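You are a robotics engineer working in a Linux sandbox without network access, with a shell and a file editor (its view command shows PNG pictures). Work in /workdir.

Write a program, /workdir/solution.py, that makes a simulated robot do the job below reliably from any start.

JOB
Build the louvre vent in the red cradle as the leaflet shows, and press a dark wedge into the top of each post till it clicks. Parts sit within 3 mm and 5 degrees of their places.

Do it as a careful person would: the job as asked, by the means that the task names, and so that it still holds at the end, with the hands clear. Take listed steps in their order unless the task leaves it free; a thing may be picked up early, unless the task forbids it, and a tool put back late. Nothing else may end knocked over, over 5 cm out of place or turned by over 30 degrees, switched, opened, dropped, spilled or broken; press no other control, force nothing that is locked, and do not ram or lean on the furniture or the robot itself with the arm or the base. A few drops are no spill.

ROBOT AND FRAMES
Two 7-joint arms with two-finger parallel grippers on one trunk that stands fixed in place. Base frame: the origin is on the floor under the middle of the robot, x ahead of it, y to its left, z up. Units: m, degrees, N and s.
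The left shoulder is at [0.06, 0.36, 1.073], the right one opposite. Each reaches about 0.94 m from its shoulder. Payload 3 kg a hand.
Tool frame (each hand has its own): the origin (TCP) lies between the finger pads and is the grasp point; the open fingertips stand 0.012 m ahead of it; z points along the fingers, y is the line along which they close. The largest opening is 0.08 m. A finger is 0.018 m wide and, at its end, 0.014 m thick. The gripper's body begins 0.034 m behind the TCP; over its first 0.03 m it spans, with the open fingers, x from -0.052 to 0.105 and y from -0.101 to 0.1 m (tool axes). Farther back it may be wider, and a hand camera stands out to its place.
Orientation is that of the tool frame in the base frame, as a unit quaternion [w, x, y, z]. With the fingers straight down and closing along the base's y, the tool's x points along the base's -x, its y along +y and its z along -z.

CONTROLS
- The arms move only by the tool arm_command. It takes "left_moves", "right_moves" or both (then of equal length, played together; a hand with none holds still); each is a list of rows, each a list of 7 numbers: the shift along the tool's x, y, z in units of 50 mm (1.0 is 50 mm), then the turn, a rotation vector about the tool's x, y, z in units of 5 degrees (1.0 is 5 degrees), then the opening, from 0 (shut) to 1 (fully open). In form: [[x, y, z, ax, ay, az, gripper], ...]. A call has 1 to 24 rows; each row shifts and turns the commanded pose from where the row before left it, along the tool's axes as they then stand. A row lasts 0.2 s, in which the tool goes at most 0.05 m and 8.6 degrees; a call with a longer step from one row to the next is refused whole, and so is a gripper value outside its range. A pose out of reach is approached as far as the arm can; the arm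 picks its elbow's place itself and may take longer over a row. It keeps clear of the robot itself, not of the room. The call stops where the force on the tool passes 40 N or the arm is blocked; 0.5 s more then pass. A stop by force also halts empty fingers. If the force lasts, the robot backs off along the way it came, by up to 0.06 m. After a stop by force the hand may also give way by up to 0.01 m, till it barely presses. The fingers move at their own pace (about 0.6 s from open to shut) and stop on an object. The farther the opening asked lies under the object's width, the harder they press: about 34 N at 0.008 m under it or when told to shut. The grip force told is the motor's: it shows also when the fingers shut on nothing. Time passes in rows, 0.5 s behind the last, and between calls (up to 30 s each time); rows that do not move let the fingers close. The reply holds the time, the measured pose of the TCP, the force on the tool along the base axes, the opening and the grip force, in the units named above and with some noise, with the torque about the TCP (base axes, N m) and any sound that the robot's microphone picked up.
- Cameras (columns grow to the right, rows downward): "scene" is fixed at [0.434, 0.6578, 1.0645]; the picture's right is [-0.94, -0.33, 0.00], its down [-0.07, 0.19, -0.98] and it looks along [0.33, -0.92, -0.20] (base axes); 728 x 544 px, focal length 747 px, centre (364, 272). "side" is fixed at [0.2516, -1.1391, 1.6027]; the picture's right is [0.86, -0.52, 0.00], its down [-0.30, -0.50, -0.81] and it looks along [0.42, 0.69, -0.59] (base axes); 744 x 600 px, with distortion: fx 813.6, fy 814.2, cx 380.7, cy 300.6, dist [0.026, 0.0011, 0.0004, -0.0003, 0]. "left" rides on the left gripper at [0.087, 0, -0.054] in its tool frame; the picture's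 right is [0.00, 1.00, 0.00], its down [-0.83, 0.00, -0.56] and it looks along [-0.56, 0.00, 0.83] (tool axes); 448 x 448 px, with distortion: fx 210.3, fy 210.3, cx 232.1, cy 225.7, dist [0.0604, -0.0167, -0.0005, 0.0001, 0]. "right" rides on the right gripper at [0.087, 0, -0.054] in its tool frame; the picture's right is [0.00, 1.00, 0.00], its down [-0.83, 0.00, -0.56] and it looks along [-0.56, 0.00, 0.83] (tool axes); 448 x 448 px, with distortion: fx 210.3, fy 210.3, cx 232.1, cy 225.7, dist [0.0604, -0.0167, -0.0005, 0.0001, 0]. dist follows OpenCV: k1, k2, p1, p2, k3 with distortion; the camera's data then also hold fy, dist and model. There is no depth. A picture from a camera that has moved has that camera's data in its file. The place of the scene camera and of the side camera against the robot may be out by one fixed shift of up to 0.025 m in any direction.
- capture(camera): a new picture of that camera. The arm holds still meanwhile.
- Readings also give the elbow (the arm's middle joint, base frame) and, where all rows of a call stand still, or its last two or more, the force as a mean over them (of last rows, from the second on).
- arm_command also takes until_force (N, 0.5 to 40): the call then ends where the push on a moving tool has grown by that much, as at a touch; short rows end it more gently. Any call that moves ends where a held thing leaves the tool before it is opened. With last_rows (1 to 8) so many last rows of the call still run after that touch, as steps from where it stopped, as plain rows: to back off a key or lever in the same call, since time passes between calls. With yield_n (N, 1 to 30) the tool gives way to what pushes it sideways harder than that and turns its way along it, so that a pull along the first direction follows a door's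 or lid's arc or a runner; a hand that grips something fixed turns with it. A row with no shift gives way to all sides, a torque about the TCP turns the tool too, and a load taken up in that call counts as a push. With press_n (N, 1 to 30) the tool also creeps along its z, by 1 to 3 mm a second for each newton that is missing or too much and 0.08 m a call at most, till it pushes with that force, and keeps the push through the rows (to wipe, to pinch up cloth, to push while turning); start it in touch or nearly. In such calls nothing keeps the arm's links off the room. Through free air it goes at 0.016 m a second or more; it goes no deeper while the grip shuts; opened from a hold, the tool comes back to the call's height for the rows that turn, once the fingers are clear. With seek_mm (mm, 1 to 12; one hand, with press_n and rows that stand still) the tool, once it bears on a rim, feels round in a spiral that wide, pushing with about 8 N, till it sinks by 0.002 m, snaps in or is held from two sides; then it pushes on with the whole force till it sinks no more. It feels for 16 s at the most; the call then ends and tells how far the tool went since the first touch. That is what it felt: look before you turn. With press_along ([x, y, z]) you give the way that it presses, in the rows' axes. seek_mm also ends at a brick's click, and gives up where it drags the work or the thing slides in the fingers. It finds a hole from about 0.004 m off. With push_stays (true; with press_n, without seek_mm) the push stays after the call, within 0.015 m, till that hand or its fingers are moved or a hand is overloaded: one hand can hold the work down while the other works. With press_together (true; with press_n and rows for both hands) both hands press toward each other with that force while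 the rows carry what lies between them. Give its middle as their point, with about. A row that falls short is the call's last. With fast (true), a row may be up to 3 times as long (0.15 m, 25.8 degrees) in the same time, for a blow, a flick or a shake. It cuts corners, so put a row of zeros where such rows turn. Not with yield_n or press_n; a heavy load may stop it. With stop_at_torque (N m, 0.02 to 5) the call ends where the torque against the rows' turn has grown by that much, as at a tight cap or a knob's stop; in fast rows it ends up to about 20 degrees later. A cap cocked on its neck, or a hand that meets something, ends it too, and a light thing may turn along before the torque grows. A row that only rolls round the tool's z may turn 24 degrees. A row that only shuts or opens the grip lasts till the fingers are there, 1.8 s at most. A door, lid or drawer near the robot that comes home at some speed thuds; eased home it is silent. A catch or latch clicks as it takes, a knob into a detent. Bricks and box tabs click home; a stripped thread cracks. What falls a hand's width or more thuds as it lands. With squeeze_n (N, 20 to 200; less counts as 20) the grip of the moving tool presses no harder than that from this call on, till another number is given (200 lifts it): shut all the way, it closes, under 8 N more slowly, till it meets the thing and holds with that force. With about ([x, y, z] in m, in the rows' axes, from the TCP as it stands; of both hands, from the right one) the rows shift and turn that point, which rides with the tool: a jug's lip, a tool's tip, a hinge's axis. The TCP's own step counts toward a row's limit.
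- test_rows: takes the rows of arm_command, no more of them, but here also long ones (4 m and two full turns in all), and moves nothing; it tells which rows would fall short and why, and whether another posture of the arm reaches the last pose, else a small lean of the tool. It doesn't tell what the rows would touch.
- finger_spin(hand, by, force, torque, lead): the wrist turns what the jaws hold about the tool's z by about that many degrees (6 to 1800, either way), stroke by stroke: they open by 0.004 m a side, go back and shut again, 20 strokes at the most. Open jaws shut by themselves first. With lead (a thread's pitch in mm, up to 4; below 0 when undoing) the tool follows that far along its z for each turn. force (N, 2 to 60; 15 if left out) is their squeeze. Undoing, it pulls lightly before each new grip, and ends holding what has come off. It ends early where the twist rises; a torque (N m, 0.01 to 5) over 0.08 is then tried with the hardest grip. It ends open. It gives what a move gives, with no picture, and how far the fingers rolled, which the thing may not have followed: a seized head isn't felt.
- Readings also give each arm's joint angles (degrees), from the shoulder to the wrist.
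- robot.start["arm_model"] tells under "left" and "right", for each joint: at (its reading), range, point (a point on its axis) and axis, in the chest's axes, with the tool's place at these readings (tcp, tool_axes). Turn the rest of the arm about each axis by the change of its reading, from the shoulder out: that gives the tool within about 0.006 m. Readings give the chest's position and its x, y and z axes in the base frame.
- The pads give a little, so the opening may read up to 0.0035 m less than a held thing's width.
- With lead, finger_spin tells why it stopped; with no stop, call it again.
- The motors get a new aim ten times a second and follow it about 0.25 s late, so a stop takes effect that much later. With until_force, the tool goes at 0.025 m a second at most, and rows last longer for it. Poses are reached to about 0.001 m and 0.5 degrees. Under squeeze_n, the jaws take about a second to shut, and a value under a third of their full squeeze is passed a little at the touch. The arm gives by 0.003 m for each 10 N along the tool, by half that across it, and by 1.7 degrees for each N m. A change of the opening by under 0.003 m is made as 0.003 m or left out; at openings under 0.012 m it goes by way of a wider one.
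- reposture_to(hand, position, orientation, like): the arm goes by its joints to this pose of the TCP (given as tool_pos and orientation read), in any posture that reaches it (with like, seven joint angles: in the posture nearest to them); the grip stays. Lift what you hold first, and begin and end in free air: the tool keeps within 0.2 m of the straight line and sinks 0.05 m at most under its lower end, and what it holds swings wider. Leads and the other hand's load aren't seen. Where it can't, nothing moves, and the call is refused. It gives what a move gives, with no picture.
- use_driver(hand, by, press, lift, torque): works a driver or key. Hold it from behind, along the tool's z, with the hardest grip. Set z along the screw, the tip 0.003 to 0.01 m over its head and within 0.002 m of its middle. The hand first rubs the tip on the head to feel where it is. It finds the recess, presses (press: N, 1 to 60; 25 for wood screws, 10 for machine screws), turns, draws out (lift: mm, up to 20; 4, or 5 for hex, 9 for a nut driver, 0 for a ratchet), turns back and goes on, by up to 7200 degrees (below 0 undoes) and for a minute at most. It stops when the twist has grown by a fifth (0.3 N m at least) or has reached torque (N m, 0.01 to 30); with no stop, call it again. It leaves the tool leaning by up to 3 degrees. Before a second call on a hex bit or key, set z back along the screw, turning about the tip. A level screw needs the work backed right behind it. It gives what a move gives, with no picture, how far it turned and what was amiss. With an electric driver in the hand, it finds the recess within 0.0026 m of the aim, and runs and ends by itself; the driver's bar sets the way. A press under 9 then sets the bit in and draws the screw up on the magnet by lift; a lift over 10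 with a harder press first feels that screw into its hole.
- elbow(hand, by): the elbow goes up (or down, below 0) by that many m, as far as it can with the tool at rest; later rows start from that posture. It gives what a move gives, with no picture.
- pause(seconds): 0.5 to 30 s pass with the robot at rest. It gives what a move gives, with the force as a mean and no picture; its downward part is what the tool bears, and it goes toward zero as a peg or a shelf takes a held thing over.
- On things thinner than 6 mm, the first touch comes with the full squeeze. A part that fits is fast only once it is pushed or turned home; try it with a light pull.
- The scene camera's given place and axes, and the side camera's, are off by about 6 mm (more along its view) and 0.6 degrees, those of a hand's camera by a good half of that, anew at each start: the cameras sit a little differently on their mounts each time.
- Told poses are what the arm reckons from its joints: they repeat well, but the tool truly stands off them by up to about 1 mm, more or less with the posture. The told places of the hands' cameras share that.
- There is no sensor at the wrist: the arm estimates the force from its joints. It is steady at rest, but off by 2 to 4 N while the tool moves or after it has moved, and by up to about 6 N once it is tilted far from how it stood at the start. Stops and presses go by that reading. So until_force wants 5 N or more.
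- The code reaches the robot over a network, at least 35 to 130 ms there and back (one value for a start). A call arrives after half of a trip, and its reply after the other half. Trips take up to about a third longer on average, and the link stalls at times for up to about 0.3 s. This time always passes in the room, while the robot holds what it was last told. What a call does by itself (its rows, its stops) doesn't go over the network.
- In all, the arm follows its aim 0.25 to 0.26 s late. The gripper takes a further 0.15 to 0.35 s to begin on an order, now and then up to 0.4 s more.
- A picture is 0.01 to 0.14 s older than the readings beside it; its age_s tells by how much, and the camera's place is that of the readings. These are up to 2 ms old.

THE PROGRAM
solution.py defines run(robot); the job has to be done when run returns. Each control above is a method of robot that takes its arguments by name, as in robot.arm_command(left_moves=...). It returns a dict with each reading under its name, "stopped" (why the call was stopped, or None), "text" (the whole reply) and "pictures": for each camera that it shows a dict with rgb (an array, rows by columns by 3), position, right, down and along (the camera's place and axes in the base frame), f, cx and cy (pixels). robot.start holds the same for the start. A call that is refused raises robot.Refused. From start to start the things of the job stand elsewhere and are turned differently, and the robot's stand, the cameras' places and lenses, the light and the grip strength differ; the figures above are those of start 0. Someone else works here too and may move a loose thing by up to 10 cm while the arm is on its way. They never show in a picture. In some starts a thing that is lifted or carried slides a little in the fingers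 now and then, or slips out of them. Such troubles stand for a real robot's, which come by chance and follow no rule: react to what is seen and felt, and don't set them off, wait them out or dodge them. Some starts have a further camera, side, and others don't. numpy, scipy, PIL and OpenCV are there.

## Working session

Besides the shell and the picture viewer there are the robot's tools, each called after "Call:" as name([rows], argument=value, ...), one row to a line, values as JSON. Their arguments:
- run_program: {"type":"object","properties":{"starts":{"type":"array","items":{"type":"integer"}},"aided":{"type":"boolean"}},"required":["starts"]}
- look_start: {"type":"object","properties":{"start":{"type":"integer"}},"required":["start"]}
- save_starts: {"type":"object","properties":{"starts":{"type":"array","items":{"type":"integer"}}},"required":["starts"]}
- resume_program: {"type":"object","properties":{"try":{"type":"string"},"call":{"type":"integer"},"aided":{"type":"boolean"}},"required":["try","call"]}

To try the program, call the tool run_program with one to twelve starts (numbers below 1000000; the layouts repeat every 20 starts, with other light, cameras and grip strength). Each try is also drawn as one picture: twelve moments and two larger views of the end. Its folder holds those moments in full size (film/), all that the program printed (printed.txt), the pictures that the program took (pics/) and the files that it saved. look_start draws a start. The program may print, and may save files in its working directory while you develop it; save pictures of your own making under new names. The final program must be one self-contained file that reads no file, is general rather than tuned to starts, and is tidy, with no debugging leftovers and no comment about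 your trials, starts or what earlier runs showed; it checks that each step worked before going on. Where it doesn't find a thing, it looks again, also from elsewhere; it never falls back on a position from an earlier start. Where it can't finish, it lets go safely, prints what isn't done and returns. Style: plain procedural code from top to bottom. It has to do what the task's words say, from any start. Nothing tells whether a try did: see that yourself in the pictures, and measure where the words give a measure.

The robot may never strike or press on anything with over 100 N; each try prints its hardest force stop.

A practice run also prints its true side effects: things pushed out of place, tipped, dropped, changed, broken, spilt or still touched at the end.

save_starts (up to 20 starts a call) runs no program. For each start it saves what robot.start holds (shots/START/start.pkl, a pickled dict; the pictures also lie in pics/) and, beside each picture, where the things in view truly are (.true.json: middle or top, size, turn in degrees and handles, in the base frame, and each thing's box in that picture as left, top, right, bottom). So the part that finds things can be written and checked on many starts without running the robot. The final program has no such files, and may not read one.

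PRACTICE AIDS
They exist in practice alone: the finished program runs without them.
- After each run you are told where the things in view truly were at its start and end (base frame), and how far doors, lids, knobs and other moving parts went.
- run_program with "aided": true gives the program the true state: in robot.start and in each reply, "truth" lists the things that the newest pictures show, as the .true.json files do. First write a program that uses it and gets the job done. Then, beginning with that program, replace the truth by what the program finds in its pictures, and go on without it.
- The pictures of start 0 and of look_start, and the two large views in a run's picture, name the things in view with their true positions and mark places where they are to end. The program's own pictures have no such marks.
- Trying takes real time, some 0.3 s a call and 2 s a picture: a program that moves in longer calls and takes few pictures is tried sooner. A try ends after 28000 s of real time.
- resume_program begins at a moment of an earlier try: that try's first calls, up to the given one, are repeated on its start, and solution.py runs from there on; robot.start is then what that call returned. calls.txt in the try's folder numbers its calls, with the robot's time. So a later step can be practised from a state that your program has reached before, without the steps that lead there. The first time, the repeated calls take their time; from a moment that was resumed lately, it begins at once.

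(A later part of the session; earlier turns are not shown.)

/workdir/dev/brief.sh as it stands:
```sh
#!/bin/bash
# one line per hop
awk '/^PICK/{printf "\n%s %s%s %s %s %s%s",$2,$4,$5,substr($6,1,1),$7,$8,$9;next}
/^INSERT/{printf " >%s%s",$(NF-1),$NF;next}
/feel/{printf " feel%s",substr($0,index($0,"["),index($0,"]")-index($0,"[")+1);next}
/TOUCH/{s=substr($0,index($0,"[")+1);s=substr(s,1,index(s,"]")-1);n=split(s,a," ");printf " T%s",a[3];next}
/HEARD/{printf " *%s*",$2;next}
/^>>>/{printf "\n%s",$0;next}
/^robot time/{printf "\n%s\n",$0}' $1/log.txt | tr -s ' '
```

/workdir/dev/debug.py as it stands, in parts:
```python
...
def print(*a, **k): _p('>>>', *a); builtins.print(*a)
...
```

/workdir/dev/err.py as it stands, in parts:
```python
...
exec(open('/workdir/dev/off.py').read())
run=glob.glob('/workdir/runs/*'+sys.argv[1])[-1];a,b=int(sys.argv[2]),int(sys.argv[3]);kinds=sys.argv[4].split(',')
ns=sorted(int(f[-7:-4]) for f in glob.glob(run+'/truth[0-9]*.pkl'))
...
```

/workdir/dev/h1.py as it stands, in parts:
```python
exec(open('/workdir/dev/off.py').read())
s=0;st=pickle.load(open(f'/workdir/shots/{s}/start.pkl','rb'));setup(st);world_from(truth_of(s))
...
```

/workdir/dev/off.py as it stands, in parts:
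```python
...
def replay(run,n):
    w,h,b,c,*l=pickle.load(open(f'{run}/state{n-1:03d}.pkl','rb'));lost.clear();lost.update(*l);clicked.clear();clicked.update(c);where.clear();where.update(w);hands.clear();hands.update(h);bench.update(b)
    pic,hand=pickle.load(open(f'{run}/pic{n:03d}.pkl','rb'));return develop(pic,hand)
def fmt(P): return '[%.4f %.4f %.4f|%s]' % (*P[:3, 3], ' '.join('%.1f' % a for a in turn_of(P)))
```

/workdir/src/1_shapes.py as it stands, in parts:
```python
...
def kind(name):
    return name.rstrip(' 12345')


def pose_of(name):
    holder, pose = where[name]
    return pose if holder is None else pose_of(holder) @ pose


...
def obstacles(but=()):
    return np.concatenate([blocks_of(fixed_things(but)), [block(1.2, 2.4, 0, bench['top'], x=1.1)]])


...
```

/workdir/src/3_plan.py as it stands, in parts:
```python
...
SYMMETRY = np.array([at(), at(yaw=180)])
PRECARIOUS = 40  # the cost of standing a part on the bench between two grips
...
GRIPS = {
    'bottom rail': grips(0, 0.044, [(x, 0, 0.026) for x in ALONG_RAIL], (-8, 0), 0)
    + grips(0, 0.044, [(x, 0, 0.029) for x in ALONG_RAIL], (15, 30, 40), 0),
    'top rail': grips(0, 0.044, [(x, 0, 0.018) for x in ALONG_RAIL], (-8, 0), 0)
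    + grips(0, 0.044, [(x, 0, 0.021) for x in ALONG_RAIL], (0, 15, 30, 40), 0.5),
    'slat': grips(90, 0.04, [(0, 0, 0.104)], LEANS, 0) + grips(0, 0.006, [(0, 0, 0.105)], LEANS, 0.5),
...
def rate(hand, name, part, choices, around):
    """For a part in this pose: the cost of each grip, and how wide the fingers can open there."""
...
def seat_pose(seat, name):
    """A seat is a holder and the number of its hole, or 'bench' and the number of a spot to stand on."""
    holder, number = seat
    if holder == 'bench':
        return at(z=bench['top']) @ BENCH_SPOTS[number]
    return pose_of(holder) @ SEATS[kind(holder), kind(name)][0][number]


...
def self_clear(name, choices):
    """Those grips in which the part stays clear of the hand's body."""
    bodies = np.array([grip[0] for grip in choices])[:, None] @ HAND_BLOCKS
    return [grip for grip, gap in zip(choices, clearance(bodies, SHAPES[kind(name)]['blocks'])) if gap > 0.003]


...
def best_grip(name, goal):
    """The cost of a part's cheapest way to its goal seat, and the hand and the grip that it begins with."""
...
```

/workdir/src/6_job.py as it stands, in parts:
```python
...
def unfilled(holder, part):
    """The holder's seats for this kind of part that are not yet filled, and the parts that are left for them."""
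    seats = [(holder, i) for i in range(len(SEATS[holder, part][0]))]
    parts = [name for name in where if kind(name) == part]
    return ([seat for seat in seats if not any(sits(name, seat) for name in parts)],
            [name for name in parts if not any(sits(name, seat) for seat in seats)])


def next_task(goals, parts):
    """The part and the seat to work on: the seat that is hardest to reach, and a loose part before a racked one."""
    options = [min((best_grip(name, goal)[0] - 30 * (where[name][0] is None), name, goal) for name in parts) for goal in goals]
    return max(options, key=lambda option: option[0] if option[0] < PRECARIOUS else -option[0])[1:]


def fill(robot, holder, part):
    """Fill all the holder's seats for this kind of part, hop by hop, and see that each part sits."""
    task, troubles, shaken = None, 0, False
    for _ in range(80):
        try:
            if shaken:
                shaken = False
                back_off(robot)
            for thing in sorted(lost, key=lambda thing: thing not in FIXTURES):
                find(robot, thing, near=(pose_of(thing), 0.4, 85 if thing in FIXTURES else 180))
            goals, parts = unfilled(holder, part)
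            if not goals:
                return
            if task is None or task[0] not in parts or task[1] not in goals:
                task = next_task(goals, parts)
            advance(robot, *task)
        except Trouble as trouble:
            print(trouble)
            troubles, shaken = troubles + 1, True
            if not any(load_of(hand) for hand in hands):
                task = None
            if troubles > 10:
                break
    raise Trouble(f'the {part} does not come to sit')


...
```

Call:
run_program(starts=[38,51,55,58,40,41,42,43,46,47], aided=true)

```text
start 38: the program ran to its end; ended at 291 s after 154 calls; force stops 0; side effects: none; picture: runs/016_start38/film.png
truly, at the start (base frame, m): red vent cradle middle [0.837, -0.168, 0.755], turned -49.0 degrees; dark bottom rail middle [0.8, -0.462, 0.762], turned -9.0 degrees; light top rail middle [0.84, -0.585, 0.759], turned 151.0 degrees; pale slat middle [0.81, 0.213, 0.804], turned -45.0 degrees; pale slat middle [0.81, 0.169, 0.804], turned -45.0 degrees; pale slat middle [0.81, 0.125, 0.804], turned -45.0 degrees; pale slat middle [0.81, 0.081, 0.804], turned -45.0 degrees; pale slat middle [0.81, 0.037, 0.804], turned -45.0 degrees; tenoned post middle [0.734, 0.349, 0.764], turned -89.0 degrees; tenoned post middle [0.73, 0.035, 0.812], turned -90.0 degrees; dark wedge middle [0.73, 0.15, 0.773], turned -90.0 degrees; dark wedge middle [0.73, 0.1, 0.773], turned -90.0 degrees; slat rack middle [0.77, 0.125, 0.754], turned -90.0 degrees; orange work shirt middle [0.773, 0.48, 0.75], its own corners (two of the hem, then the upper outer ends) [[0.931, 0.525, 0.749], [0.931, 0.433, 0.75], [0.828, 0.38, 0.75], [0.828, 0.58, 0.75]], the middle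 of its top edge [0.956, 0.48, 0.742], 29% lying open
truly, at the end (base frame, m): red vent cradle middle [0.837, -0.168, 0.755], turned -49.0 degrees; dark bottom rail middle [0.837, -0.169, 0.773], turned -49.0 degrees; light top rail middle [0.84, -0.585, 0.759], turned 151.0 degrees; pale slat middle [0.793, -0.117, 0.825], turned -4.0 degrees; pale slat middle [0.81, 0.169, 0.804], turned -45.0 degrees; pale slat middle [0.837, -0.169, 0.825], turned -5.0 degrees; pale slat middle [0.859, -0.194, 0.825], turned -4.0 degrees; pale slat middle [0.815, -0.143, 0.825], turned -4.0 degrees; tenoned post middle [0.734, 0.349, 0.764], turned -89.0 degrees; tenoned post middle [0.73, 0.035, 0.812], turned -90.0 degrees; dark wedge middle [0.73, 0.15, 0.773], turned -90.0 degrees; dark wedge middle [0.73, 0.1, 0.773], turned -90.0 degrees
truly, parts that move: brown spares carton left bottom flap turns from 90 (shut) to 0 (open) degrees: 0 at the start, 0 to 0 on the way, 0 at the end
the fingers did not get hold of the slat
no arm can bring the slat to its seat
no arm can bring the slat to its seat
no arm can bring the slat to its seat
no arm can bring the slat to its seat
no arm can bring the slat to its seat
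no arm can bring the slat to its seat
no arm can bring the slat to its seat
no arm can bring the slat to its seat
no arm can bring the slat to its seat
no arm can bring the slat to its seat
Not done, because the slat does not come to sit: slat on bottom rail, post on bottom rail, top rail on bottom rail, wedge on top rail

start 51: the program ran to its end; ended at 445 s after 214 calls; force stops 0; side effects: none; picture: runs/016_start51/film.png
truly, at the start (base frame, m): red vent cradle middle [0.763, 0.008, 0.755], turned -30.0 degrees; dark bottom rail middle [0.792, -0.269, 0.762], turned 13.0 degrees; light top rail middle [0.776, -0.393, 0.759], turned 11.0 degrees; pale slat middle [0.76, 0.363, 0.804], turned -45.0 degrees; pale slat middle [0.76, 0.319, 0.804], turned -45.0 degrees; pale slat middle [0.76, 0.275, 0.804], turned -45.0 degrees; pale slat middle [0.76, 0.231, 0.804], turned -45.0 degrees; pale slat middle [0.76, 0.187, 0.804], turned -45.0 degrees; tenoned post middle [0.68, 0.365, 0.812], turned -90.0 degrees; tenoned post middle [0.68, 0.185, 0.812], turned -90.0 degrees; dark wedge middle [0.68, 0.3, 0.773], turned -90.0 degrees; dark wedge middle [0.68, 0.25, 0.773], turned -90.0 degrees
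truly, at the end (base frame, m): red vent cradle middle [0.763, 0.008, 0.755], turned -30.0 degrees; dark bottom rail middle [0.763, 0.008, 0.773], turned -30.0 degrees; light top rail middle [0.763, 0.008, 0.876], turned -30.0 degrees; pale slat middle [0.822, -0.027, 0.825], turned 15.0 degrees; pale slat middle [0.793, -0.01, 0.825], turned 15.0 degrees; pale slat middle [0.704, 0.042, 0.825], turned -165.0 degrees; pale slat middle [0.734, 0.025, 0.825], turned -165.0 degrees; pale slat middle [0.763, 0.008, 0.825], turned 15.0 degrees; tenoned post middle [0.666, 0.065, 0.829], turned 150.0 degrees; tenoned post middle [0.861, -0.049, 0.829], turned -30.0 degrees; dark wedge middle [0.861, -0.049, 0.892], turned -30.0 degrees; dark wedge middle [0.666, 0.065, 0.892], turned -30.0 degrees; slat rack middle [0.719, 0.275, 0.754], turned -90.0 degrees
truly, parts that move: brown spares carton back bottom flap turns from 90 (shut) to 0 (open) degrees: 0 at the start, 0 to 0 on the way, 0 at the end
The vent is built.

start 55: the program ran to its end; ended at 504 s after 258 calls; force stops 0; side effects: none; picture: runs/016_start55/film.png
truly, at the start (base frame, m): red vent cradle middle [0.751, -0.11, 0.755], turned -65.0 degrees; dark bottom rail middle [0.825, -0.338, 0.762], turned -173.0 degrees; light top rail middle [0.891, -0.488, 0.759], turned -168.0 degrees; pale slat middle [0.806, 0.312, 0.804], turned -42.0 degrees; pale slat middle [0.808, 0.268, 0.804], turned -42.0 degrees; pale slat middle [0.81, 0.224, 0.804], turned -42.0 degrees; pale slat middle [0.812, 0.18, 0.804], turned -42.0 degrees; pale slat middle [0.815, 0.136, 0.804], turned -42.0 degrees; tenoned post middle [0.701, 0.439, 0.771], turned -1.0 degrees; tenoned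 post middle [0.735, 0.13, 0.812], turned -87.0 degrees; dark wedge middle [0.729, 0.245, 0.773], turned -87.0 degrees; dark wedge middle [0.732, 0.195, 0.773], turned -87.0 degrees; vent rail board middle [0.802, -0.411, 0.744], turned -90.0 degrees; slat rack middle [0.77, 0.222, 0.754], turned -87.0 degrees
truly, at the end (base frame, m): red vent cradle middle [0.751, -0.11, 0.755], turned -65.0 degrees; dark bottom rail middle [0.751, -0.11, 0.773], turned 115.0 degrees; light top rail middle [0.751, -0.11, 0.876], turned -65.0 degrees; pale slat middle [0.722, -0.049, 0.825], turned 160.0 degrees; pale slat middle [0.78, -0.172, 0.825], turned -20.0 degrees; pale slat middle [0.751, -0.11, 0.825], turned -20.0 degrees; pale slat middle [0.737, -0.08, 0.825], turned 160.0 degrees; pale slat middle [0.766, -0.141, 0.825], turned 160.0 degrees; tenoned post middle [0.799, -0.213, 0.829], turned 115.0 degrees; tenoned post middle [0.703, -0.008, 0.829], turned -65.0 degrees; dark wedge middle [0.703, -0.008, 0.892], turned -65.0 degrees; dark wedge middle [0.799, -0.213, 0.892], turned 115.0 degrees
truly, parts that move: brown spares carton back bottom flap turns from 90 (shut) to 0 (open) degrees: 0 at the start, 0 to 0 on the way, 0 at the end
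The vent is built.

start 58: the program ran to its end; ended at 1701 s after 817 calls; force stops 4, the hardest at 42 N; side effects: none; picture: runs/016_start58/film.png
truly, at the start (base frame, m): red vent cradle middle [0.837, -0.168, 0.755], turned -49.0 degrees; dark bottom rail middle [0.8, -0.462, 0.762], turned -9.0 degrees; light top rail middle [0.84, -0.585, 0.759], turned 151.0 degrees; pale slat middle [0.81, 0.213, 0.804], turned -45.0 degrees; pale slat middle [0.81, 0.169, 0.804], turned -45.0 degrees; pale slat middle [0.81, 0.125, 0.804], turned -45.0 degrees; pale slat middle [0.81, 0.081, 0.804], turned -45.0 degrees; pale slat middle [0.81, 0.037, 0.804], turned -45.0 degrees; tenoned post middle [0.734, 0.349, 0.764], turned -89.0 degrees; tenoned post middle [0.73, 0.035, 0.812], turned -90.0 degrees; dark wedge middle [0.73, 0.15, 0.773], turned -90.0 degrees; dark wedge middle [0.73, 0.1, 0.773], turned -90.0 degrees; slat rack middle [0.77, 0.125, 0.754], turned -90.0 degrees; orange work shirt middle [0.773, 0.48, 0.75], its own corners (two of the hem, then the upper outer ends) [[0.931, 0.525, 0.749], [0.931, 0.433, 0.75], [0.828, 0.38, 0.75], [0.828, 0.58, 0.75]], the middle of its top edge [0.956, 0.48, 0.742], 29% lying open; vent rail board middle [0.794, -0.503, 0.744], turned -99.0 degrees
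truly, at the end (base frame, m): red vent cradle middle [0.837, -0.168, 0.755], turned -49.0 degrees; dark bottom rail middle [0.837, -0.168, 0.773], turned -49.0 degrees; light top rail middle [0.837, -0.168, 0.876], turned 131.0 degrees; pale slat middle [0.793, -0.117, 0.825], turned -4.0 degrees; pale slat middle [0.881, -0.22, 0.825], turned -4.0 degrees; pale slat middle [0.859, -0.194, 0.825], turned -4.0 degrees; pale slat middle [0.837, -0.168, 0.825], turned -4.0 degrees; pale slat middle [0.815, -0.143, 0.825], turned -4.0 degrees; tenoned post middle [0.911, -0.254, 0.829], turned 131.0 degrees; tenoned post middle [0.764, -0.083, 0.829], turned 131.0 degrees; dark wedge middle [0.731, 0.15, 0.773], turned -90.0 degrees; dark wedge middle [0.641, 0.05, 0.756], turned 180.0 degrees
truly, parts that move: brown spares carton left bottom flap turns from 90 (shut) to 0 (open) degrees: 0 at the start, 0 to 0 on the way, 0 at the end
the slat has slipped out of the fingers
the slat is not where it was
the wedge does not go into its seat
the wedge does not go into its seat
no arm can bring the wedge to its seat
the wedge does not go into its seat
the wedge is not where it was
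the wedge is not to be found
the wedge is not to be found
the wedge is not to be found
the wedge is not to be found
the wedge is not to be found
the wedge is not to be found
Not done, because the wedge does not come to sit: wedge on top rail

start 40: the program ran to its end; ended at 418 s after 215 calls; force stops 0; side effects: none; picture: runs/016_start40/film.png
truly, at the start (base frame, m): red vent cradle middle [0.732, -0.197, 0.755], turned -159.0 degrees; dark bottom rail middle [0.705, -0.459, 0.76], turned -13.0 degrees; light top rail middle [0.824, -0.595, 0.759], turned -178.0 degrees; pale slat middle [0.78, 0.154, 0.804], turned -41.0 degrees; pale slat middle [0.783, 0.111, 0.804], turned -41.0 degrees; pale slat middle [0.786, 0.067, 0.804], turned -41.0 degrees; pale slat middle [0.789, 0.023, 0.804], turned -41.0 degrees; pale slat middle [0.792, -0.021, 0.804], turned -41.0 degrees; tenoned post middle [0.7, 0.151, 0.812], turned -86.0 degrees; tenoned post middle [0.712, -0.028, 0.812], turned -86.0 degrees; dark wedge middle [0.705, 0.086, 0.773], turned -86.0 degrees; dark wedge middle [0.708, 0.037, 0.773], turned -86.0 degrees; slat rack middle [0.746, 0.064, 0.754], turned -86.0 degrees; orange work shirt middle [0.723, 0.43, 0.751], its own corners (two of the hem, then the upper outer ends) [[0.88, 0.475, 0.748], [0.881, 0.383, 0.75], [0.778, 0.33, 0.75], [0.778, 0.53, 0.75]], the middle of its top edge [0.906, 0.43, 0.742], 29% lying open
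truly, at the end (base frame, m): red vent cradle middle [0.732, -0.197, 0.755], turned -159.0 degrees; dark bottom rail middle [0.732, -0.197, 0.773], turned 21.0 degrees; light top rail middle [0.732, -0.197, 0.876], turned -159.0 degrees; pale slat middle [0.7, -0.209, 0.825], turned -114.0 degrees; pale slat middle [0.795, -0.173, 0.825], turned -114.0 degrees; pale slat middle [0.763, -0.185, 0.825], turned -114.0 degrees; pale slat middle [0.732, -0.197, 0.825], turned -114.0 degrees; pale slat middle [0.668, -0.222, 0.825], turned 66.0 degrees; tenoned post middle [0.626, -0.238, 0.829], turned 21.0 degrees; tenoned post middle [0.837, -0.157, 0.829], turned -159.0 degrees; dark wedge middle [0.626, -0.238, 0.892], turned -159.0 degrees; dark wedge middle [0.837, -0.157, 0.892], turned -159.0 degrees; orange work shirt middle [0.723, 0.43, 0.751], its own corners (two of the hem, then the upper outer ends) [[0.88, 0.475, 0.748], [0.881, 0.383, 0.75], [0.778, 0.33, 0.75], [0.778, 0.53, 0.75]], the middle of its top edge [0.906, 0.43, 0.742], 29% lying open
truly, parts that move: brown spares carton back bottom flap turns from 90 (shut) to 0 (open) degrees: 0 at the start, 0 to 0 on the way, 0 at the end
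The vent is built.

start 41: the program ran to its end; ended at 406 s after 192 calls; force stops 0; side effects: none; picture: runs/016_start41/film.png
truly, at the start (base frame, m): red vent cradle middle [0.703, -0.249, 0.755], turned 134.0 degrees; dark bottom rail middle [0.741, -0.49, 0.762], turned -7.0 degrees; light top rail middle [0.769, -0.62, 0.759], turned 162.0 degrees; pale slat middle [0.765, 0.159, 0.804], turned -47.0 degrees; pale slat middle [0.763, 0.115, 0.804], turned -47.0 degrees; pale slat middle [0.762, 0.072, 0.804], turned -47.0 degrees; pale slat middle [0.76, 0.028, 0.804], turned -47.0 degrees; pale slat middle [0.758, -0.016, 0.804], turned -47.0 degrees; tenoned post middle [0.685, 0.164, 0.812], turned -92.0 degrees; tenoned post middle [0.678, -0.016, 0.812], turned -92.0 degrees; dark wedge middle [0.683, 0.099, 0.773], turned -92.0 degrees; dark wedge middle [0.681, 0.049, 0.773], turned -92.0 degrees; slat rack middle [0.722, 0.073, 0.754], turned -92.0 degrees; orange work shirt middle [0.723, 0.43, 0.751], its own corners (two of the hem, then the upper outer ends) [[0.88, 0.475, 0.748], [0.881, 0.383, 0.75], [0.778, 0.33, 0.75], [0.778, 0.53, 0.75]], the middle of its top edge [0.906, 0.43, 0.742], 29% lying open; vent rail board middle [0.735, -0.532, 0.744], turned -97.0 degrees
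truly, at the end (base frame, m): red vent cradle middle [0.703, -0.249, 0.755], turned 134.0 degrees; dark bottom rail middle [0.703, -0.25, 0.773], turned -46.0 degrees; light top rail middle [0.703, -0.25, 0.876], turned 134.0 degrees; pale slat middle [0.656, -0.201, 0.825], turned -1.0 degrees; pale slat middle [0.679, -0.225, 0.825], turned -1.0 degrees; pale slat middle [0.726, -0.274, 0.825], turned 179.0 degrees; pale slat middle [0.703, -0.25, 0.825], turned 179.0 degrees; pale slat middle [0.75, -0.298, 0.825], turned -1.0 degrees; tenoned post middle [0.625, -0.168, 0.829], turned -46.0 degrees; tenoned post middle [0.782, -0.331, 0.829], turned 134.0 degrees; dark wedge middle [0.625, -0.168, 0.892], turned -46.0 degrees; dark wedge middle [0.782, -0.331, 0.892], turned 134.0 degrees; orange work shirt middle [0.723, 0.43, 0.751], its own corners (two of the hem, then the upper outer ends) [[0.88, 0.475, 0.748], [0.881, 0.383, 0.75], [0.778, 0.33, 0.75], [0.778, 0.53, 0.75]], the middle of its top edge [0.906, 0.43, 0.742], 29% lying open; vent rail board middle [0.735, -0.532, 0.744], turned -97.0 degrees
The vent is built.

start 42: the program ran to its end; ended at 509 s after 232 calls; force stops 0; side effects: none; picture: runs/016_start42/film.png
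truly, at the start (base frame, m): red vent cradle middle [0.708, -0.182, 0.755], turned 111.0 degrees; dark bottom rail middle [0.709, -0.426, 0.762], turned 179.0 degrees; light top rail middle [0.712, -0.539, 0.759], turned -164.0 degrees; pale slat middle [0.779, 0.253, 0.804], turned -49.0 degrees; pale slat middle [0.776, 0.209, 0.804], turned -49.0 degrees; pale slat middle [0.773, 0.165, 0.804], turned -49.0 degrees; pale slat middle [0.769, 0.122, 0.804], turned -49.0 degrees; pale slat middle [0.766, 0.078, 0.804], turned -49.0 degrees; tenoned post middle [0.699, 0.261, 0.812], turned -94.0 degrees; tenoned post middle [0.686, 0.081, 0.812], turned -94.0 degrees; dark wedge middle [0.695, 0.196, 0.773], turned -94.0 degrees; dark wedge middle [0.691, 0.146, 0.773], turned -94.0 degrees; slat rack middle [0.733, 0.168, 0.754], turned -94.0 degrees; orange work shirt middle [0.723, 0.53, 0.751], its own corners (two of the hem, then the upper outer ends) [[0.881, 0.575, 0.748], [0.881, 0.483, 0.75], [0.778, 0.43, 0.75], [0.778, 0.63, 0.75]], the middle of its top edge [0.906, 0.53, 0.742], 29% lying open; vent rail board middle [0.736, -0.462, 0.744], turned -93.0 degrees
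truly, at the end (base frame, m): red vent cradle middle [0.708, -0.182, 0.755], turned 111.0 degrees; dark bottom rail middle [0.708, -0.183, 0.773], turned 111.0 degrees; light top rail middle [0.708, -0.183, 0.876], turned 111.0 degrees; pale slat middle [0.683, -0.119, 0.825], turned -24.0 degrees; pale slat middle [0.721, -0.214, 0.825], turned -24.0 degrees; pale slat middle [0.733, -0.246, 0.825], turned -24.0 degrees; pale slat middle [0.708, -0.183, 0.825], turned 156.0 degrees; pale slat middle [0.696, -0.151, 0.825], turned -24.0 degrees; tenoned post middle [0.667, -0.077, 0.829], turned -69.0 degrees; tenoned post middle [0.75, -0.288, 0.829], turned 111.0 degrees; dark wedge middle [0.667, -0.077, 0.892], turned -69.0 degrees; dark wedge middle [0.75, -0.288, 0.892], turned 111.0 degrees; orange work shirt middle [0.723, 0.53, 0.751], its own corners (two of the hem, then the upper outer ends) [[0.881, 0.575, 0.748], [0.881, 0.483, 0.75], [0.778, 0.43, 0.75], [0.778, 0.63, 0.75]], the middle of its top edge [0.906, 0.53, 0.742], 29% lying open; vent rail board middle [0.736, -0.462, 0.744], turned -93.0 degrees
The vent is built.

start 43: the program ran to its end; ended at 266 s after 135 calls; force stops 0; side effects: none; picture: runs/016_start43/film.png
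truly, at the start (base frame, m): red vent cradle middle [0.789, -0.163, 0.755], turned -28.0 degrees; dark bottom rail middle [0.814, -0.498, 0.762], turned -8.0 degrees; light top rail middle [0.802, -0.581, 0.759], turned -8.0 degrees; pale slat middle [0.81, 0.213, 0.804], turned -45.0 degrees; pale slat middle [0.81, 0.169, 0.804], turned -45.0 degrees; pale slat middle [0.81, 0.125, 0.804], turned -45.0 degrees; pale slat middle [0.81, 0.081, 0.804], turned -45.0 degrees; pale slat middle [0.81, 0.037, 0.804], turned -45.0 degrees; tenoned post middle [0.826, 0.33, 0.762], turned -92.0 degrees; tenoned post middle [0.73, 0.035, 0.812], turned -90.0 degrees; dark wedge middle [0.73, 0.15, 0.773], turned -90.0 degrees; dark wedge middle [0.73, 0.1, 0.773], turned -90.0 degrees; slat rack middle [0.77, 0.125, 0.754], turned -90.0 degrees
truly, at the end (base frame, m): red vent cradle middle [0.789, -0.163, 0.755], turned -28.0 degrees; dark bottom rail middle [0.789, -0.163, 0.773], turned -28.0 degrees; light top rail middle [0.802, -0.581, 0.759], turned -8.0 degrees; pale slat middle [0.759, -0.147, 0.825], turned -163.0 degrees; pale slat middle [0.729, -0.131, 0.825], turned -163.0 degrees; pale slat middle [0.809, 0.125, 0.804], turned -45.0 degrees; pale slat middle [0.819, -0.179, 0.825], turned -163.0 degrees; pale slat middle [0.789, -0.163, 0.825], turned 17.0 degrees; tenoned post middle [0.826, 0.33, 0.762], turned -92.0 degrees; tenoned post middle [0.729, 0.035, 0.812], turned -90.0 degrees; dark wedge middle [0.729, 0.15, 0.773], turned -90.0 degrees; dark wedge middle [0.729, 0.1, 0.773], turned -90.0 degrees
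no arm can bring the slat to its seat
no arm can bring the slat to its seat
no arm can bring the slat to its seat
no arm can bring the slat to its seat
no arm can bring the slat to its seat
no arm can bring the slat to its seat
no arm can bring the slat to its seat
no arm can bring the slat to its seat
no arm can bring the slat to its seat
no arm can bring the slat to its seat
no arm can bring the slat to its seat
Not done, because the slat does not come to sit: slat on bottom rail, post on bottom rail, top rail on bottom rail, wedge on top rail

start 46: the program ran to its end; ended at 432 s after 201 calls; force stops 0; side effects: none; picture: runs/016_start46/film.png
truly, at the start (base frame, m): red vent cradle middle [0.75, -0.058, 0.755], turned -173.0 degrees; dark bottom rail middle [0.721, -0.32, 0.762], turned 13.0 degrees; light top rail middle [0.769, -0.448, 0.759], turned -8.0 degrees; pale slat middle [0.781, 0.302, 0.804], turned -46.0 degrees; pale slat middle [0.78, 0.258, 0.804], turned -46.0 degrees; pale slat middle [0.779, 0.214, 0.804], turned -46.0 degrees; pale slat middle [0.779, 0.17, 0.804], turned -46.0 degrees; pale slat middle [0.778, 0.126, 0.804], turned -46.0 degrees; tenoned post middle [0.701, 0.306, 0.812], turned -91.0 degrees; tenoned post middle [0.698, 0.126, 0.812], turned -91.0 degrees; dark wedge middle [0.7, 0.241, 0.773], turned -91.0 degrees; dark wedge middle [0.699, 0.191, 0.773], turned -91.0 degrees; slat rack middle [0.739, 0.215, 0.754], turned -91.0 degrees; vent rail board middle [0.775, -0.406, 0.744], turned -98.0 degrees; orange work shirt middle [0.723, 0.58, 0.751], its own corners (two of the hem, then the upper outer ends) [[0.88, 0.626, 0.748], [0.88, 0.534, 0.75], [0.778, 0.48, 0.75], [0.778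, 0.681, 0.75]], the middle of its top edge [0.906, 0.58, 0.742], 29% lying open; louvre vent leaflet middle [1.038, -0.044, 0.873], turned -94.0 degrees
truly, at the end (base frame, m): red vent cradle middle [0.75, -0.058, 0.755], turned -173.0 degrees; dark bottom rail middle [0.75, -0.058, 0.773], turned 7.0 degrees; light top rail middle [0.75, -0.058, 0.876], turned 7.0 degrees; pale slat middle [0.75, -0.058, 0.825], turned 52.0 degrees; pale slat middle [0.784, -0.053, 0.825], turned 52.0 degrees; pale slat middle [0.683, -0.066, 0.825], turned -128.0 degrees; pale slat middle [0.716, -0.062, 0.825], turned 52.0 degrees; pale slat middle [0.818, -0.049, 0.825], turned -128.0 degrees; tenoned post middle [0.638, -0.072, 0.829], turned 7.0 degrees; tenoned post middle [0.862, -0.044, 0.829], turned -173.0 degrees; dark wedge middle [0.638, -0.072, 0.892], turned 7.0 degrees; dark wedge middle [0.862, -0.044, 0.892], turned -173.0 degrees; orange work shirt middle [0.723, 0.58, 0.751], its own corners (two of the hem, then the upper outer ends) [[0.88, 0.626, 0.748], [0.88, 0.534, 0.75], [0.778, 0.48, 0.75], [0.778, 0.681, 0.75]], the middle of its top edge [0.906, 0.58, 0.742], 29% lying open
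The vent is built.

start 47: the program ran to its end; ended at 406 s after 201 calls; force stops 0; side effects: none; picture: runs/016_start47/film.png
truly, at the start (base frame, m): red vent cradle middle [0.744, -0.164, 0.755], turned -166.0 degrees; dark bottom rail middle [0.811, -0.448, 0.762], turned 11.0 degrees; light top rail middle [0.827, -0.53, 0.759], turned 11.0 degrees; pale slat middle [0.75, 0.245, 0.804], turned -43.0 degrees; pale slat middle [0.752, 0.201, 0.804], turned -43.0 degrees; pale slat middle [0.753, 0.157, 0.804], turned -43.0 degrees; pale slat middle [0.755, 0.113, 0.804], turned -43.0 degrees; pale slat middle [0.757, 0.07, 0.804], turned -43.0 degrees; tenoned post middle [0.67, 0.244, 0.812], turned -88.0 degrees; tenoned post middle [0.677, 0.064, 0.812], turned -88.0 degrees; dark wedge middle [0.673, 0.179, 0.773], turned -88.0 degrees; dark wedge middle [0.674, 0.129, 0.773], turned -88.0 degrees; slat rack middle [0.713, 0.156, 0.754], turned -88.0 degrees; orange work shirt middle [0.723, 0.53, 0.751], its own corners (two of the hem, then the upper outer ends) [[0.88, 0.576, 0.748], [0.88, 0.484, 0.75], [0.778, 0.43, 0.75], [0.778, 0.631, 0.75]], the middle of its top edge [0.906, 0.53, 0.742], 29% lying open
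truly, at the end (base frame, m): red vent cradle middle [0.744, -0.164, 0.755], turned -166.0 degrees; dark bottom rail middle [0.744, -0.164, 0.773], turned 14.0 degrees; light top rail middle [0.744, -0.164, 0.876], turned 14.0 degrees; pale slat middle [0.678, -0.18, 0.825], turned 59.0 degrees; pale slat middle [0.744, -0.164, 0.825], turned 59.0 degrees; pale slat middle [0.81, -0.147, 0.825], turned -121.0 degrees; pale slat middle [0.777, -0.156, 0.825], turned -121.0 degrees; pale slat middle [0.711, -0.172, 0.825], turned -121.0 degrees; tenoned post middle [0.634, -0.191, 0.829], turned 14.0 degrees; tenoned post middle [0.854, -0.137, 0.829], turned 14.0 degrees; dark wedge middle [0.634, -0.191, 0.892], turned 14.0 degrees; dark wedge middle [0.854, -0.137, 0.892], turned -166.0 degrees; orange work shirt middle [0.723, 0.53, 0.751], its own corners (two of the hem, then the upper outer ends) [[0.88, 0.576, 0.748], [0.88, 0.484, 0.75], [0.778, 0.43, 0.75], [0.778, 0.631, 0.75]], the middle of its top edge [0.906, 0.53, 0.742], 29% lying open
the left arm fell short
The vent is built.
```

```bash
cd /workdir && for s in 38 43; do dev/brief.sh runs/016_start$s | cut -c1-170 | uniq -c | head -24; done; grep -n -B12 -m1 ">>> no arm" runs/016_start43/log.txt | cut -c1-190
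```

```text
      1 
      1 11 bottomrail r w44 lean-8 >('cradle',0) T13.2 feel[ -1.7 -3.1 -10.3]
      1 30 slat5 r w40 lean-20 >rail',3) T2.7
      1 45 slat1 l w6 lean-36 >rail',4)
      1 61 slat4 l w6 lean-12 >('rack',4)
      1 76 slat4 r w40 lean-36 >rail',1) T3.
      1 92 slat2 l w6 lean-12 T14.
      1 >>> the fingers did not get hold of the slat
      1 102 slat3 l w6 lean-12 >('rack',4)
      1 117 slat3 r w40 lean-20 >rail',2) T18.2 feel[ 0.6 -1.5 -13.5]
     10 >>> no arm can bring the slat to its seat
      1 >>> Not done, because the slat does not come to sit: slat on bottom rail, post on bottom rail, top rail on bottom rail, wedge on top rail
      1 robot time 291 real 486 cpu 79 calls 154
      1 
      1 11 bottomrail r w44 lean0 >('cradle',0) T4.
      1 29 slat2 l w40 lean-20 >rail',0) T18.2 feel[ 0.7 0.3 -13.3]
      1 46 slat5 r w40 lean-20 >rail',2) T16.8 feel[ -0.5 -1.2 -14.1]
      1 63 slat1 l w40 lean-28 >rail',1) T17.4 feel[ -1.5 1.6 -13.6]
      1 81 slat4 l w6 lean-12 >('rack',4) T4.8
      1 96 slat4 r w40 lean-20 >rail',3) T4.3
     11 >>> no arm can bring the slat to its seat
      1 >>> Not done, because the slat does not come to sit: slat on bottom rail, post on bottom rail, top rail on bottom rail, wedge on top rail
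      1 robot time 266 real 453 cpu 69 calls 135
207-     fit cradle      0.87 (e0.87 c0.71 L2339) d [ 0.2 -0.9 -0.6] mm [ 0.1  0.1 -0.2] deg
208-     discover cradle right 0.86 [0.7883 -0.1630 0.7393|0.1 0.2 -28.2]
209-   look 108 right t=235 faint 22
210-     fit slat 4      0.80 (e0.82 c0.72 L341) d [0.  0.1 0.3] mm [0.1 0.  0. ] deg
211-     fit cradle      0.82 (e0.82 c0.73 L3011) d [ 0.5 -0.6  0.1] mm [ 0.1  0.2 -0.1] deg
212-    follow 109 right err [ 0.3 -0.1  4.3] [-0.   0.2 -0. ] F [1.1 0.  2.7] o 0.0392 TOUCH
213-   look 110 right t=239 faint 20
214-     fit slat 4      0.69 (e0.72 c0.72 L235) d [ 0.1 -0.3  0. ] mm [-0.1 -0.   0. ] deg
215-    fingers right 0.062 -> 0.0622 0.1 [0.7 0.  1.9]
216-   look 113 right t=241 faint 22
217-     fit cradle      0.80 (e0.80 c0.78 L3313) d [ 0.4 -0.3 -0.2] mm [ 0.1  0.1 -0. ] deg
218-     fit slat 4      0.73 (e0.76 c0.74 L288) d [ 0.  -0.  -0.3] mm [ 0.4 -0.   0. ] deg
219:>>> no arm can bring the slat to its seat
```

```bash
cd /workdir && dev/brief.sh runs/016_start58 | cut -c1-260 | uniq -c | tail -32; grep -B3 -A2 ">>> the left arm fell" runs/016_start47/log.txt | cut -c1-220
```

```text
      1 29 slat5 r w40 lean-20
      1 >>> the slat has slipped out of the fingers
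      1 41 slat5 r w40 lean-20 >rail',3) T4.3
      1 57 slat1 l w6 lean-36 >rail',4)
      1 73 slat4 l w6 lean-12 >('rack',4) T3.
      1 88 slat4 r w40 lean-20 >rail',2) T3.6
      1 104 slat2 l w40 lean0 >('bench',2) T3.3
      1 120 slat2 r w6 lean-20 >rail',0) T16.9 feel[ -0.8 0. -14.5]
      1 138 slat3 l w40 lean12 >('bench',2) T3.
      1 >>> the slat is not where it was
      1 163 slat3 l w40 lean-75 T5.9
      1 174 slat3 r w40 lean-44 >rail',1) T16.4 feel[ 0.4 -1.9 -14.1]
      1 194 post1 l w44 lean-90
      1 206 post1 r w14 lean-28 >rail',0)
      1 224 post2 r w44 lean-12 >rail',1) T19.5 feel[ -0.9 -0.3 -15. ]
      1 240 toprail r w44 lean-8 >rail',0) T14.1 feel[ 0.1 -0.2 -10.7]
      1 258 wedge2 r w7 lean-28 >rail',1) >rail',1) T4.9 T4.8 T4.2 T11.4 T10.2 T4.9 T4.7 T4.8 T4.1 T4.1 T4.9 T5.3 T10. T3.8 T4. T4.6 T4. T4. T4.1 T5. T4.4 T4.7 T3.4 T4.8 T4.9 T14.9
      1 >>> the wedge does not go into its seat >rail',1) T6.2 T7.5 T4.9 T6.3 T6.3 T8.4 T4.1 T6.6 T7.7 T4.5 T5.8 T10.6 T8. T3.6 T4.6 T4.7 T16.7 T4.1 T3.3 T3.8 T3.8 T17.1
      1 >>> the wedge does not go into its seat >rail',1) T14.
      1 >>> no arm can bring the wedge to its seat
      1 388 wedge2 l w20 lean90 T6.5
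      1 401 wedge2 r w20 lean-12 >rail',0) T9.6 T9.5 T8.6 T8.5 T8.4 T8.5 T8.6 T8.4 T8.3 T8.1 T8.1 T8.6 T8.3 T7.5 T8.6 T10. T10.2 T10.1 T9.9 T9.9 T10.3 T10.1 T10. T9.8 T9.5 T9.3 T9.8 T9.7 T9.8 T8.8 T9.6 T9.8 T9.1 T9.6 T9.5 T9.7 T9.8 T9.2 T9.4 T8.1 T7.1 T7.4 T7.2 T6.9 T
      1 >>> the wedge does not go into its seat >rail',0) T10.1 T9.9 T9.1 T9.6 T9.6 T9.2 T9.1 T9.1 T9.3 T8.2 T8.1 T8.5 T8.4 T8.4 T8.2 >('bench',1) T3.4
      1 494 wedge2 r w7 lean-28
      1 496 wedge2 r w7 lean-28
      1 498 wedge2 r w7 lean-28
      1 500 wedge2 l w20 lean0
      1 503 wedge2 l w4 lean75
      1 >>> the wedge is not where it was
      6 >>> the wedge is not to be found
      1 >>> Not done, because the wedge does not come to sit: wedge on top rail
      1 robot time 1701 real 2585 cpu 356 calls 817
INSERT 133 t=279 post 1 ('bottom rail', 1)
    follow 134 left err [ 14.  143.4   0.5] [  0.8   3.6 -32.8] F [-2.   0.3  0.1] o 0.0435 
    follow 135 left err [ 13.9 143.4   1. ] [  0.9   3.5 -32.4] F [0.3 0.4 0.7] o 0.0435 
>>> the left arm fell short
    follow 136 left err [ 3.3 -0.6 -0.5] [-0.1  0.2 -0.1] F [-0.6  1.5 -0.4] o 0.0435 
INSERT 138 t=292 post 1 ('bottom rail', 1)
```

```bash
cd /workdir && cat > dev/p1.py <<'EOF'
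# p1.py run n goalholder part : costs of each goal and seat at a logged state
exec(open('/workdir/dev/off.py').read())
run=glob.glob('/workdir/runs/*'+sys.argv[1])[-1]
for n in sys.argv[4:]:
    replay(run,int(n));goals,parts=unfilled(sys.argv[2],sys.argv[3]);print('call',n,'leaflet',fmt(pose_of('leaflet')))
    for g in goals:
        name=parts[0];ch=self_clear(name,GRIPS[kind(name)])
        c=np.array([np.min([rate(h,name,seat_pose(g,name)@t,ch,obstacles([name]))[0] for t in SYMMETRY],0) for h in hands])
        ok=['%s%.0f/%+.0f(%.0f)'%('LR'[h],ch[i][1]*1e3,np.degrees(np.arctan2(ch[i][0][2,0],-ch[i][0][2,2])),c[h,i]) for h,i in zip(*np.nonzero(np.isfinite(c)))]
        print(' ',g[1],np.round(seat_pose(g,name)[:2,3],3),[round(best_grip(p,g)[0]) if np.isfinite(best_grip(p,g)[0]) else '-' for p in parts],' '.join(sorted(set(ok)))[:170])
EOF
ls runs/016_start43/pic* | sed 's/.*pic//' | tr '\n' ' ' | head -c 300; echo; python3 dev/p1.py 016_start43 "bottom rail" slat 29 81 113; python3 dev/p1.py 016_start38 "bottom rail" slat 30 92
```

```text
002.pkl 004.pkl 007.pkl 009.pkl 011.pkl 014.pkl 016.pkl 022.pkl 024.pkl 026.pkl 029.pkl 032.pkl 038.pkl 040.pkl 043.pkl 046.pkl 049.pkl 055.pkl 057.pkl 060.pkl 063.pkl 066.pkl 072.pkl 074.pkl 077.pkl 081.pkl 083.pkl 089.pkl 091.pkl 093.pkl 096.pkl 100.pkl 106.pkl 108.pkl 110.pkl 113.pkl  s: 000_left
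call 29 leaflet [1.0002 -0.1470 0.7404|-0.0 0.0 -86.0]
  0 [ 0.73 -0.13] [2, 2, 43, 6, 3] L40/-20(1) L40/-28(1) L40/-36(2) L40/-44(4) L6/+20(3) L6/+28(3) L6/+36(4) L6/-20(3) L6/-28(2) L6/-36(3) L6/-44(3) R40/+0(0) R40/+12(1) R40/+20(1) R40/+28(2) R40/+36(4) R4
  1 [ 0.76 -0.15] [5, 4, 43, 12, 3] L40/-28(3) L40/-36(2) L40/-44(3) L6/-44(4) R40/+0(0) R40/+12(1) R40/+20(1) R40/+28(2) R40/+36(4) R40/-12(1) R40/-20(1) R40/-28(1) R40/-36(2) R40/-44(3) R6/+0(1) R6/+12(1)
  2 [ 0.79 -0.16] [8, 8, 43, 12, 3] R40/+0(0) R40/+12(1) R40/+20(1) R40/+28(2) R40/+36(4) R40/-12(1) R40/-20(1) R40/-28(1) R40/-36(2) R40/-44(3) R6/+0(1) R6/+12(2) R6/+20(3) R6/-12(1) R6/-20(2)
  3 [ 0.82 -0.18] [9, 9, 43, 12, 4] R40/+0(1) R40/+12(1) R40/+20(2) R40/+28(3) R40/+36(4) R40/-12(1) R40/-20(2) R40/-28(3) R40/-36(5) R40/-44(7) R6/+0(1) R6/+12(2) R6/+20(3) R6/+28(5) R6/-12(1) R6/-20(2) R6
  4 [ 0.85 -0.2 ] [9, 9, 44, 13, 10] R6/+12(2) R6/+20(3) R6/+28(5) R6/-12(1) R6/-20(1) R6/-28(3)
call 81 leaflet [1.0002 -0.1470 0.7404|-0.0 0.0 -86.0]
  3 [ 0.82 -0.18] [13, 13] R40/+0(1) R40/+12(2) R40/+20(2) R40/+28(3) R40/+36(5) R40/-12(1) R40/-20(2) R40/-28(4) R40/-36(6) R40/-44(11)
  4 [ 0.85 -0.2 ] [44, 45] R6/+12(2) R6/+20(3) R6/+28(5) R6/-12(1) R6/-20(2) R6/-28(3)
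call 113 leaflet [1.0002 -0.1470 0.7404|-0.0 0.0 -86.0]
  4 [ 0.85 -0.2 ] ['-'] 
call 30 leaflet [1.0066 -0.2007 0.7422|0.0 0.0 -90.1]
  0 [ 0.88 -0.22] [14, 16, 45, 45, 11] R6/+20(2) R6/+28(3) R6/+36(6) R6/-20(1) R6/-28(2) R6/-36(4)
  1 [ 0.86 -0.19] [14, 15, 44, 45, 10] R40/+36(5) R40/-36(3) R40/-44(4) R6/+12(2) R6/+20(2) R6/+28(3) R6/+36(6) R6/-12(1) R6/-20(1) R6/-28(2) R6/-36(4)
  2 [ 0.84 -0.17] [14, 15, 44, 45, 3] R40/+12(3) R40/+20(2) R40/+28(3) R40/+36(4) R40/-12(2) R40/-20(1) R40/-28(2) R40/-36(2) R40/-44(3) R6/+12(1) R6/+20(2) R6/+28(4) R6/+36(6) R6/-12(1) R6/-20(1) R6/-28(2) R
  3 [ 0.82 -0.14] [13, 14, 43, 44, 3] R40/+0(1) R40/+12(2) R40/+20(2) R40/+28(2) R40/+36(4) R40/-12(1) R40/-20(1) R40/-28(1) R40/-36(2) R40/-44(3) R6/+0(2) R6/+12(1) R6/+20(2) R6/+28(4) R6/+36(6) R6/-12(1) R6
  4 [ 0.79 -0.12] [7, 8, 43, 43, 3] L6/+36(5) L6/-36(3) L6/-44(4) R40/+0(1) R40/+12(3) R40/+20(2) R40/+28(2) R40/+36(4) R40/-12(1) R40/-20(1) R40/-28(1) R40/-36(2) R40/-44(3) R6/+0(1) R6/+12(1) R6/+20(2) R6
call 92 leaflet [1.0066 -0.2007 0.7422|0.0 0.0 -90.1]
  0 [ 0.88 -0.22] ['-', '-'] 
  2 [ 0.84 -0.17] [12, 13] R40/+20(3) R40/+28(3) R40/+36(4) R40/-20(2) R40/-28(2) R40/-36(3) R40/-44(4)
```

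```bash
cd /workdir && python3 - <<'EOF'
def sub(f,a,b):
    s=open(f).read();assert s.count(a)==1,(f,a,s.count(a));open(f,'w').write(s.replace(a,b))
sub('src/6_job.py',"if task is None or task[0] not in parts or task[1] not in goals:","if task is None or task[0] in clicked or task[1] not in goals:")
sub('src/6_job.py',"    return max(options, key=lambda option: option[0] if option[0] < PRECARIOUS else -option[0])[1:]","    return max(options)[1:]")
EOF
(python3 dev/t6.py 0 1 2 3 4 5 6 7 8 9 > /tmp/o1 & python3 dev/t6.py 10 11 12 13 14 15 16 17 18 19 > /tmp/o2; wait; cat /tmp/o1 /tmp/o2 | awk '/^--/{printf "%s ",$2;next}{n=split($0,a,"|");print a[2] "|" a[3]}' | sed 's/([0-9]*)//g' | cut -c1-250)
```

```text
0  R40/-12 R40/-12 L6/-12>ra4+R40/-12 L40/+36 L6/-12>ra4+R40/-12 | R22/-12 R14/-20 
1  R40/+0 R40/+12 R40/-20 R40/+12 L40/-20 | R44/+0 R44/-20 
2  R40/-20 R40/+20 L40/-12>bo4+R40/+0 L40/-12>bo4+R40/+0 L40/-12 | R44/+0 L44/+0 
3  L40/-20>bo0+R6/-12 R40/-20 L40/-20>bo0+R40/+0 L6/-20>bo0+R40/+0 L40/+12>ra0+L40/-20 | L44/-90>air+R44/+20 L44/-12 
4  R40/-12 R40/+20 L40/-28 L40/-20 L40/-12 | R44/+0 L44/+0 
5  R40/-28 L40/-20>ra4+R40/-28 L40/-12>ra4+R40/-28 L40/-12>ra4+R40/-28 L40/-12>ra4+R40/-28 | L44/+90>air+R22/+28 L44/+0>ra1+R44/-12 
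6  L40/-28 L40/-20 L40/-12 L40/-12 L40/+0 | R22/+28 L44/+0 
7  R40/-12 R40/+20 L40/+0>ra4+R40/-12 L40/-28 L40/-20 | R44/+12 L44/-12 
8  L6/-44 L6/-36 L6/-36 R40/-28 L6/-12>ra4+R40/-28 | L44/-90>air+R22/-12 R44/-12 
9  L6/-20 R40/-28 L40/-20 L40/+0 L40/+0 | R44/-12 L44/+0 
10  R40/-20 R40/+20 L40/+0>ra4+R40/-20 L40/+0>ra4+R40/-12 L40/+0>ra4+R40/-12 | L44/-90>air+R22/-12 R44/+0 
11  L6/-28 L40/-20 L40/-12 L40/+0 L40/+0 | R14/-28 L44/+0 
12  R40/+0 R40/-12 R40/-12 R40/-20 L40/+0>ra3+R40/-12 | L44/-90>air+R44/+0 L44/-75>air+R44/+0 
13  R40/-20 L40/-28 L40/-20 L40/-12 L40/-12 | L44/-75>air+R22/-12 R44/+0 
14  R40/-28 R40/+28 L40/-28 L40/-20 L40/-12 | R22/+28 L44/+0 
15  L40/+0>bo4+R40/+0 L40/+0>bo4+R40/+0 L40/+0>bo4+R40/+0 L40/-28 L40/+0 | L44/-90>air+R44/+0 R14/-20 
16  R40/-12 R40/+12 R40/+12 R40/-20 R40/-28 | R22/-20 R44/-12 
17  R40/-20 L40/+0>ra4+R40/-20 L40/+0>ra4+R40/-20 L40/+0>ra4+R40/-20 L40/+0>ra4+R40/-20 | L44/-75>air+R44/+0 L44/+0 
18  R40/-20>bo1+R6/-20 L6/-36>bo0+R40/-36 L6/-12>ra4+R40/-20 L6/-12>ra4+R40/-20 L6/-36 | L44/-90>air+R14/-28 R44/-12 
19  R40/-12 R40/+12 R40/+20 L40/+0>ra4+R40/-12 L40/+0>ra4+R40/-12 | R44/+0 R14/-28 
```

```bash
cd /workdir && python3 dev/err.py 016_start58 256 520 "wedge 2" | cut -c1-100 | awk 'NR<40'; sed -n '/^PICK 258/,/TOUCH/p' runs/016_start58/log.txt | grep -E "look|fit wedge|fingers|INSERT"| cut -c1-150
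```

```text
258 r wedge 2@rac d[-0.8  0.5  0.1] tilt 0/0 yaw 1
260 r wedge 2@rac d[-0.4  1.8  0.4] tilt 0/0 yaw 0
262 r wedge 2@rac d[0.1 1.1 0.5] tilt 0/0 yaw 0
268 r wedge 2@rig d[ 1.1  2.1 -1.2] tilt 6/1 yaw -0
270 r wedge 2@rig d[ 1.2  3.2 -1.4] tilt 0/7 yaw 1
271 r wedge 2@rig d[ 1.5  3.2 -1.3] tilt 0/7 yaw 1
277 r wedge 2@rig d[ 1.  -0.8  0.1] tilt 2/9 yaw 0
294 r wedge 2@rig d[ 1.2 -1.9 -0.8] tilt 0/13 yaw 0
318 r wedge 2@rig d[ 0.8 -5.4  0.8] tilt 0/31 yaw -0
319 r wedge 2@rig d[ 0.8 -5.4  0.8] tilt 0/31 yaw -0
336 r wedge 2@rig d[ 1.  -6.4 -2.9] tilt 0/35 yaw 0
344 r wedge 2@rig d[ 1.3 -7.5 -4.9] tilt 2/43 yaw -0
361 r wedge 2@rig d[ 1.1 -8.8 -4.5] tilt 0/44 yaw -0
370 r 
373 l wedge 2@Non d[-13.3  -5.8  20.3] tilt 38/86 yaw -1
375 l 
377 l wedge 2@Non d[-13.3  -5.8  20.3] tilt 38/86 yaw -1
380 r 
383 l wedge 2@Non d[-13.3  -5.8  20.3] tilt 38/86 yaw -1
386 r wedge 2@Non d[ 2.   4.  -0.9] tilt 86/86 yaw 1
388 r wedge 2@Non d[ 1.8  3.3 -0.9] tilt 86/86 yaw 4
391 l wedge 2@Non d[ 1.   1.1 -0.9] tilt 86/86 yaw 2
393 l wedge 2@Non d[ 1.   1.1 -0.9] tilt 86/86 yaw 2
401 l wedge 2@lef d[ 0.2  0.1 -3.8] tilt 5/173 yaw -0
403 r wedge 2@lef d[ 0.4 -0.  -4.3] tilt 5/173 yaw -1
412 r wedge 2@rig d[ 0.5 -0.5  0.5] tilt 3/178 yaw -1
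413 r wedge 2@rig d[ 0.6 -0.4  0.6] tilt 4/178 yaw -1
430 r wedge 2@rig d[0.3 0.4 0.6] tilt 2/175 yaw 0
447 r wedge 2@rig d[-0.6  0.  -0.6] tilt 3/175 yaw 0
467 r wedge 2@rig d[ 1.6  0.2 -0.4] tilt 3/175 yaw 0
468 r wedge 2@rig d[ 1.8  0.2 -0.5] tilt 3/175 yaw 0
485 r wedge 2@rig d[ 0.   0.8 -0.8] tilt 11/179 yaw 0
487 r wedge 2@rig d[-1.9  0.7 -0. ] tilt 1/170 yaw 0
489 r wedge 2@rig d[-2.5  0.3 -0.3] tilt 0/171 yaw 0
491 r wedge 2@rig d[-2.1  0.5  0.3] tilt 0/172 yaw 0
494 r wedge 2@Non d[0.7 0.1 1.6] tilt 5/180 yaw 1
496 r 
498 r 
500 r 
   look 260 right t=536 faint 22
     fit wedge 2     0.67 (e0.72 c0.95 L123) d [ 0. -0. -0.] mm [-0. -0. -0.] deg
   look 262 right t=539 faint 19
     fit wedge 2     0.69 (e0.73 c0.92 L163) d [ 0. -0.  0.] mm [-0.1  0.  -0. ] deg
    fingers right 0 -> 0.0062 25.4 [1.5 0.2 1.4]
INSERT 266 t=545 wedge 2 ('top rail', 1)
   look 268 right t=549 faint 24
     fit wedge 2     0.70 (e0.72 c0.85 L259) d [ 3.2 -0.8 -1.8] mm [-0.2  6.6  0.1] deg
INSERT 268 t=549 wedge 2 ('top rail', 1)
   look 270 right t=554 faint 23
     fit wedge 2     0.76 (e0.79 c0.94 L243) d [-0.1 -0.3  0.3] mm [-0.1  0.2 -0. ] deg
   look 271 right t=554 faint 24
     fit wedge 2     0.74 (e0.77 c0.88 L239) d [-0.  -0.3  0. ] mm [-0.1  0.1 -0.1] deg
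   look 277 right t=569 faint 24
     fit wedge 2     0.72 (e0.75 c0.73 L238) d [-2.2  0.9  4.1] mm [ 0.3  3.  -0.5] deg
```

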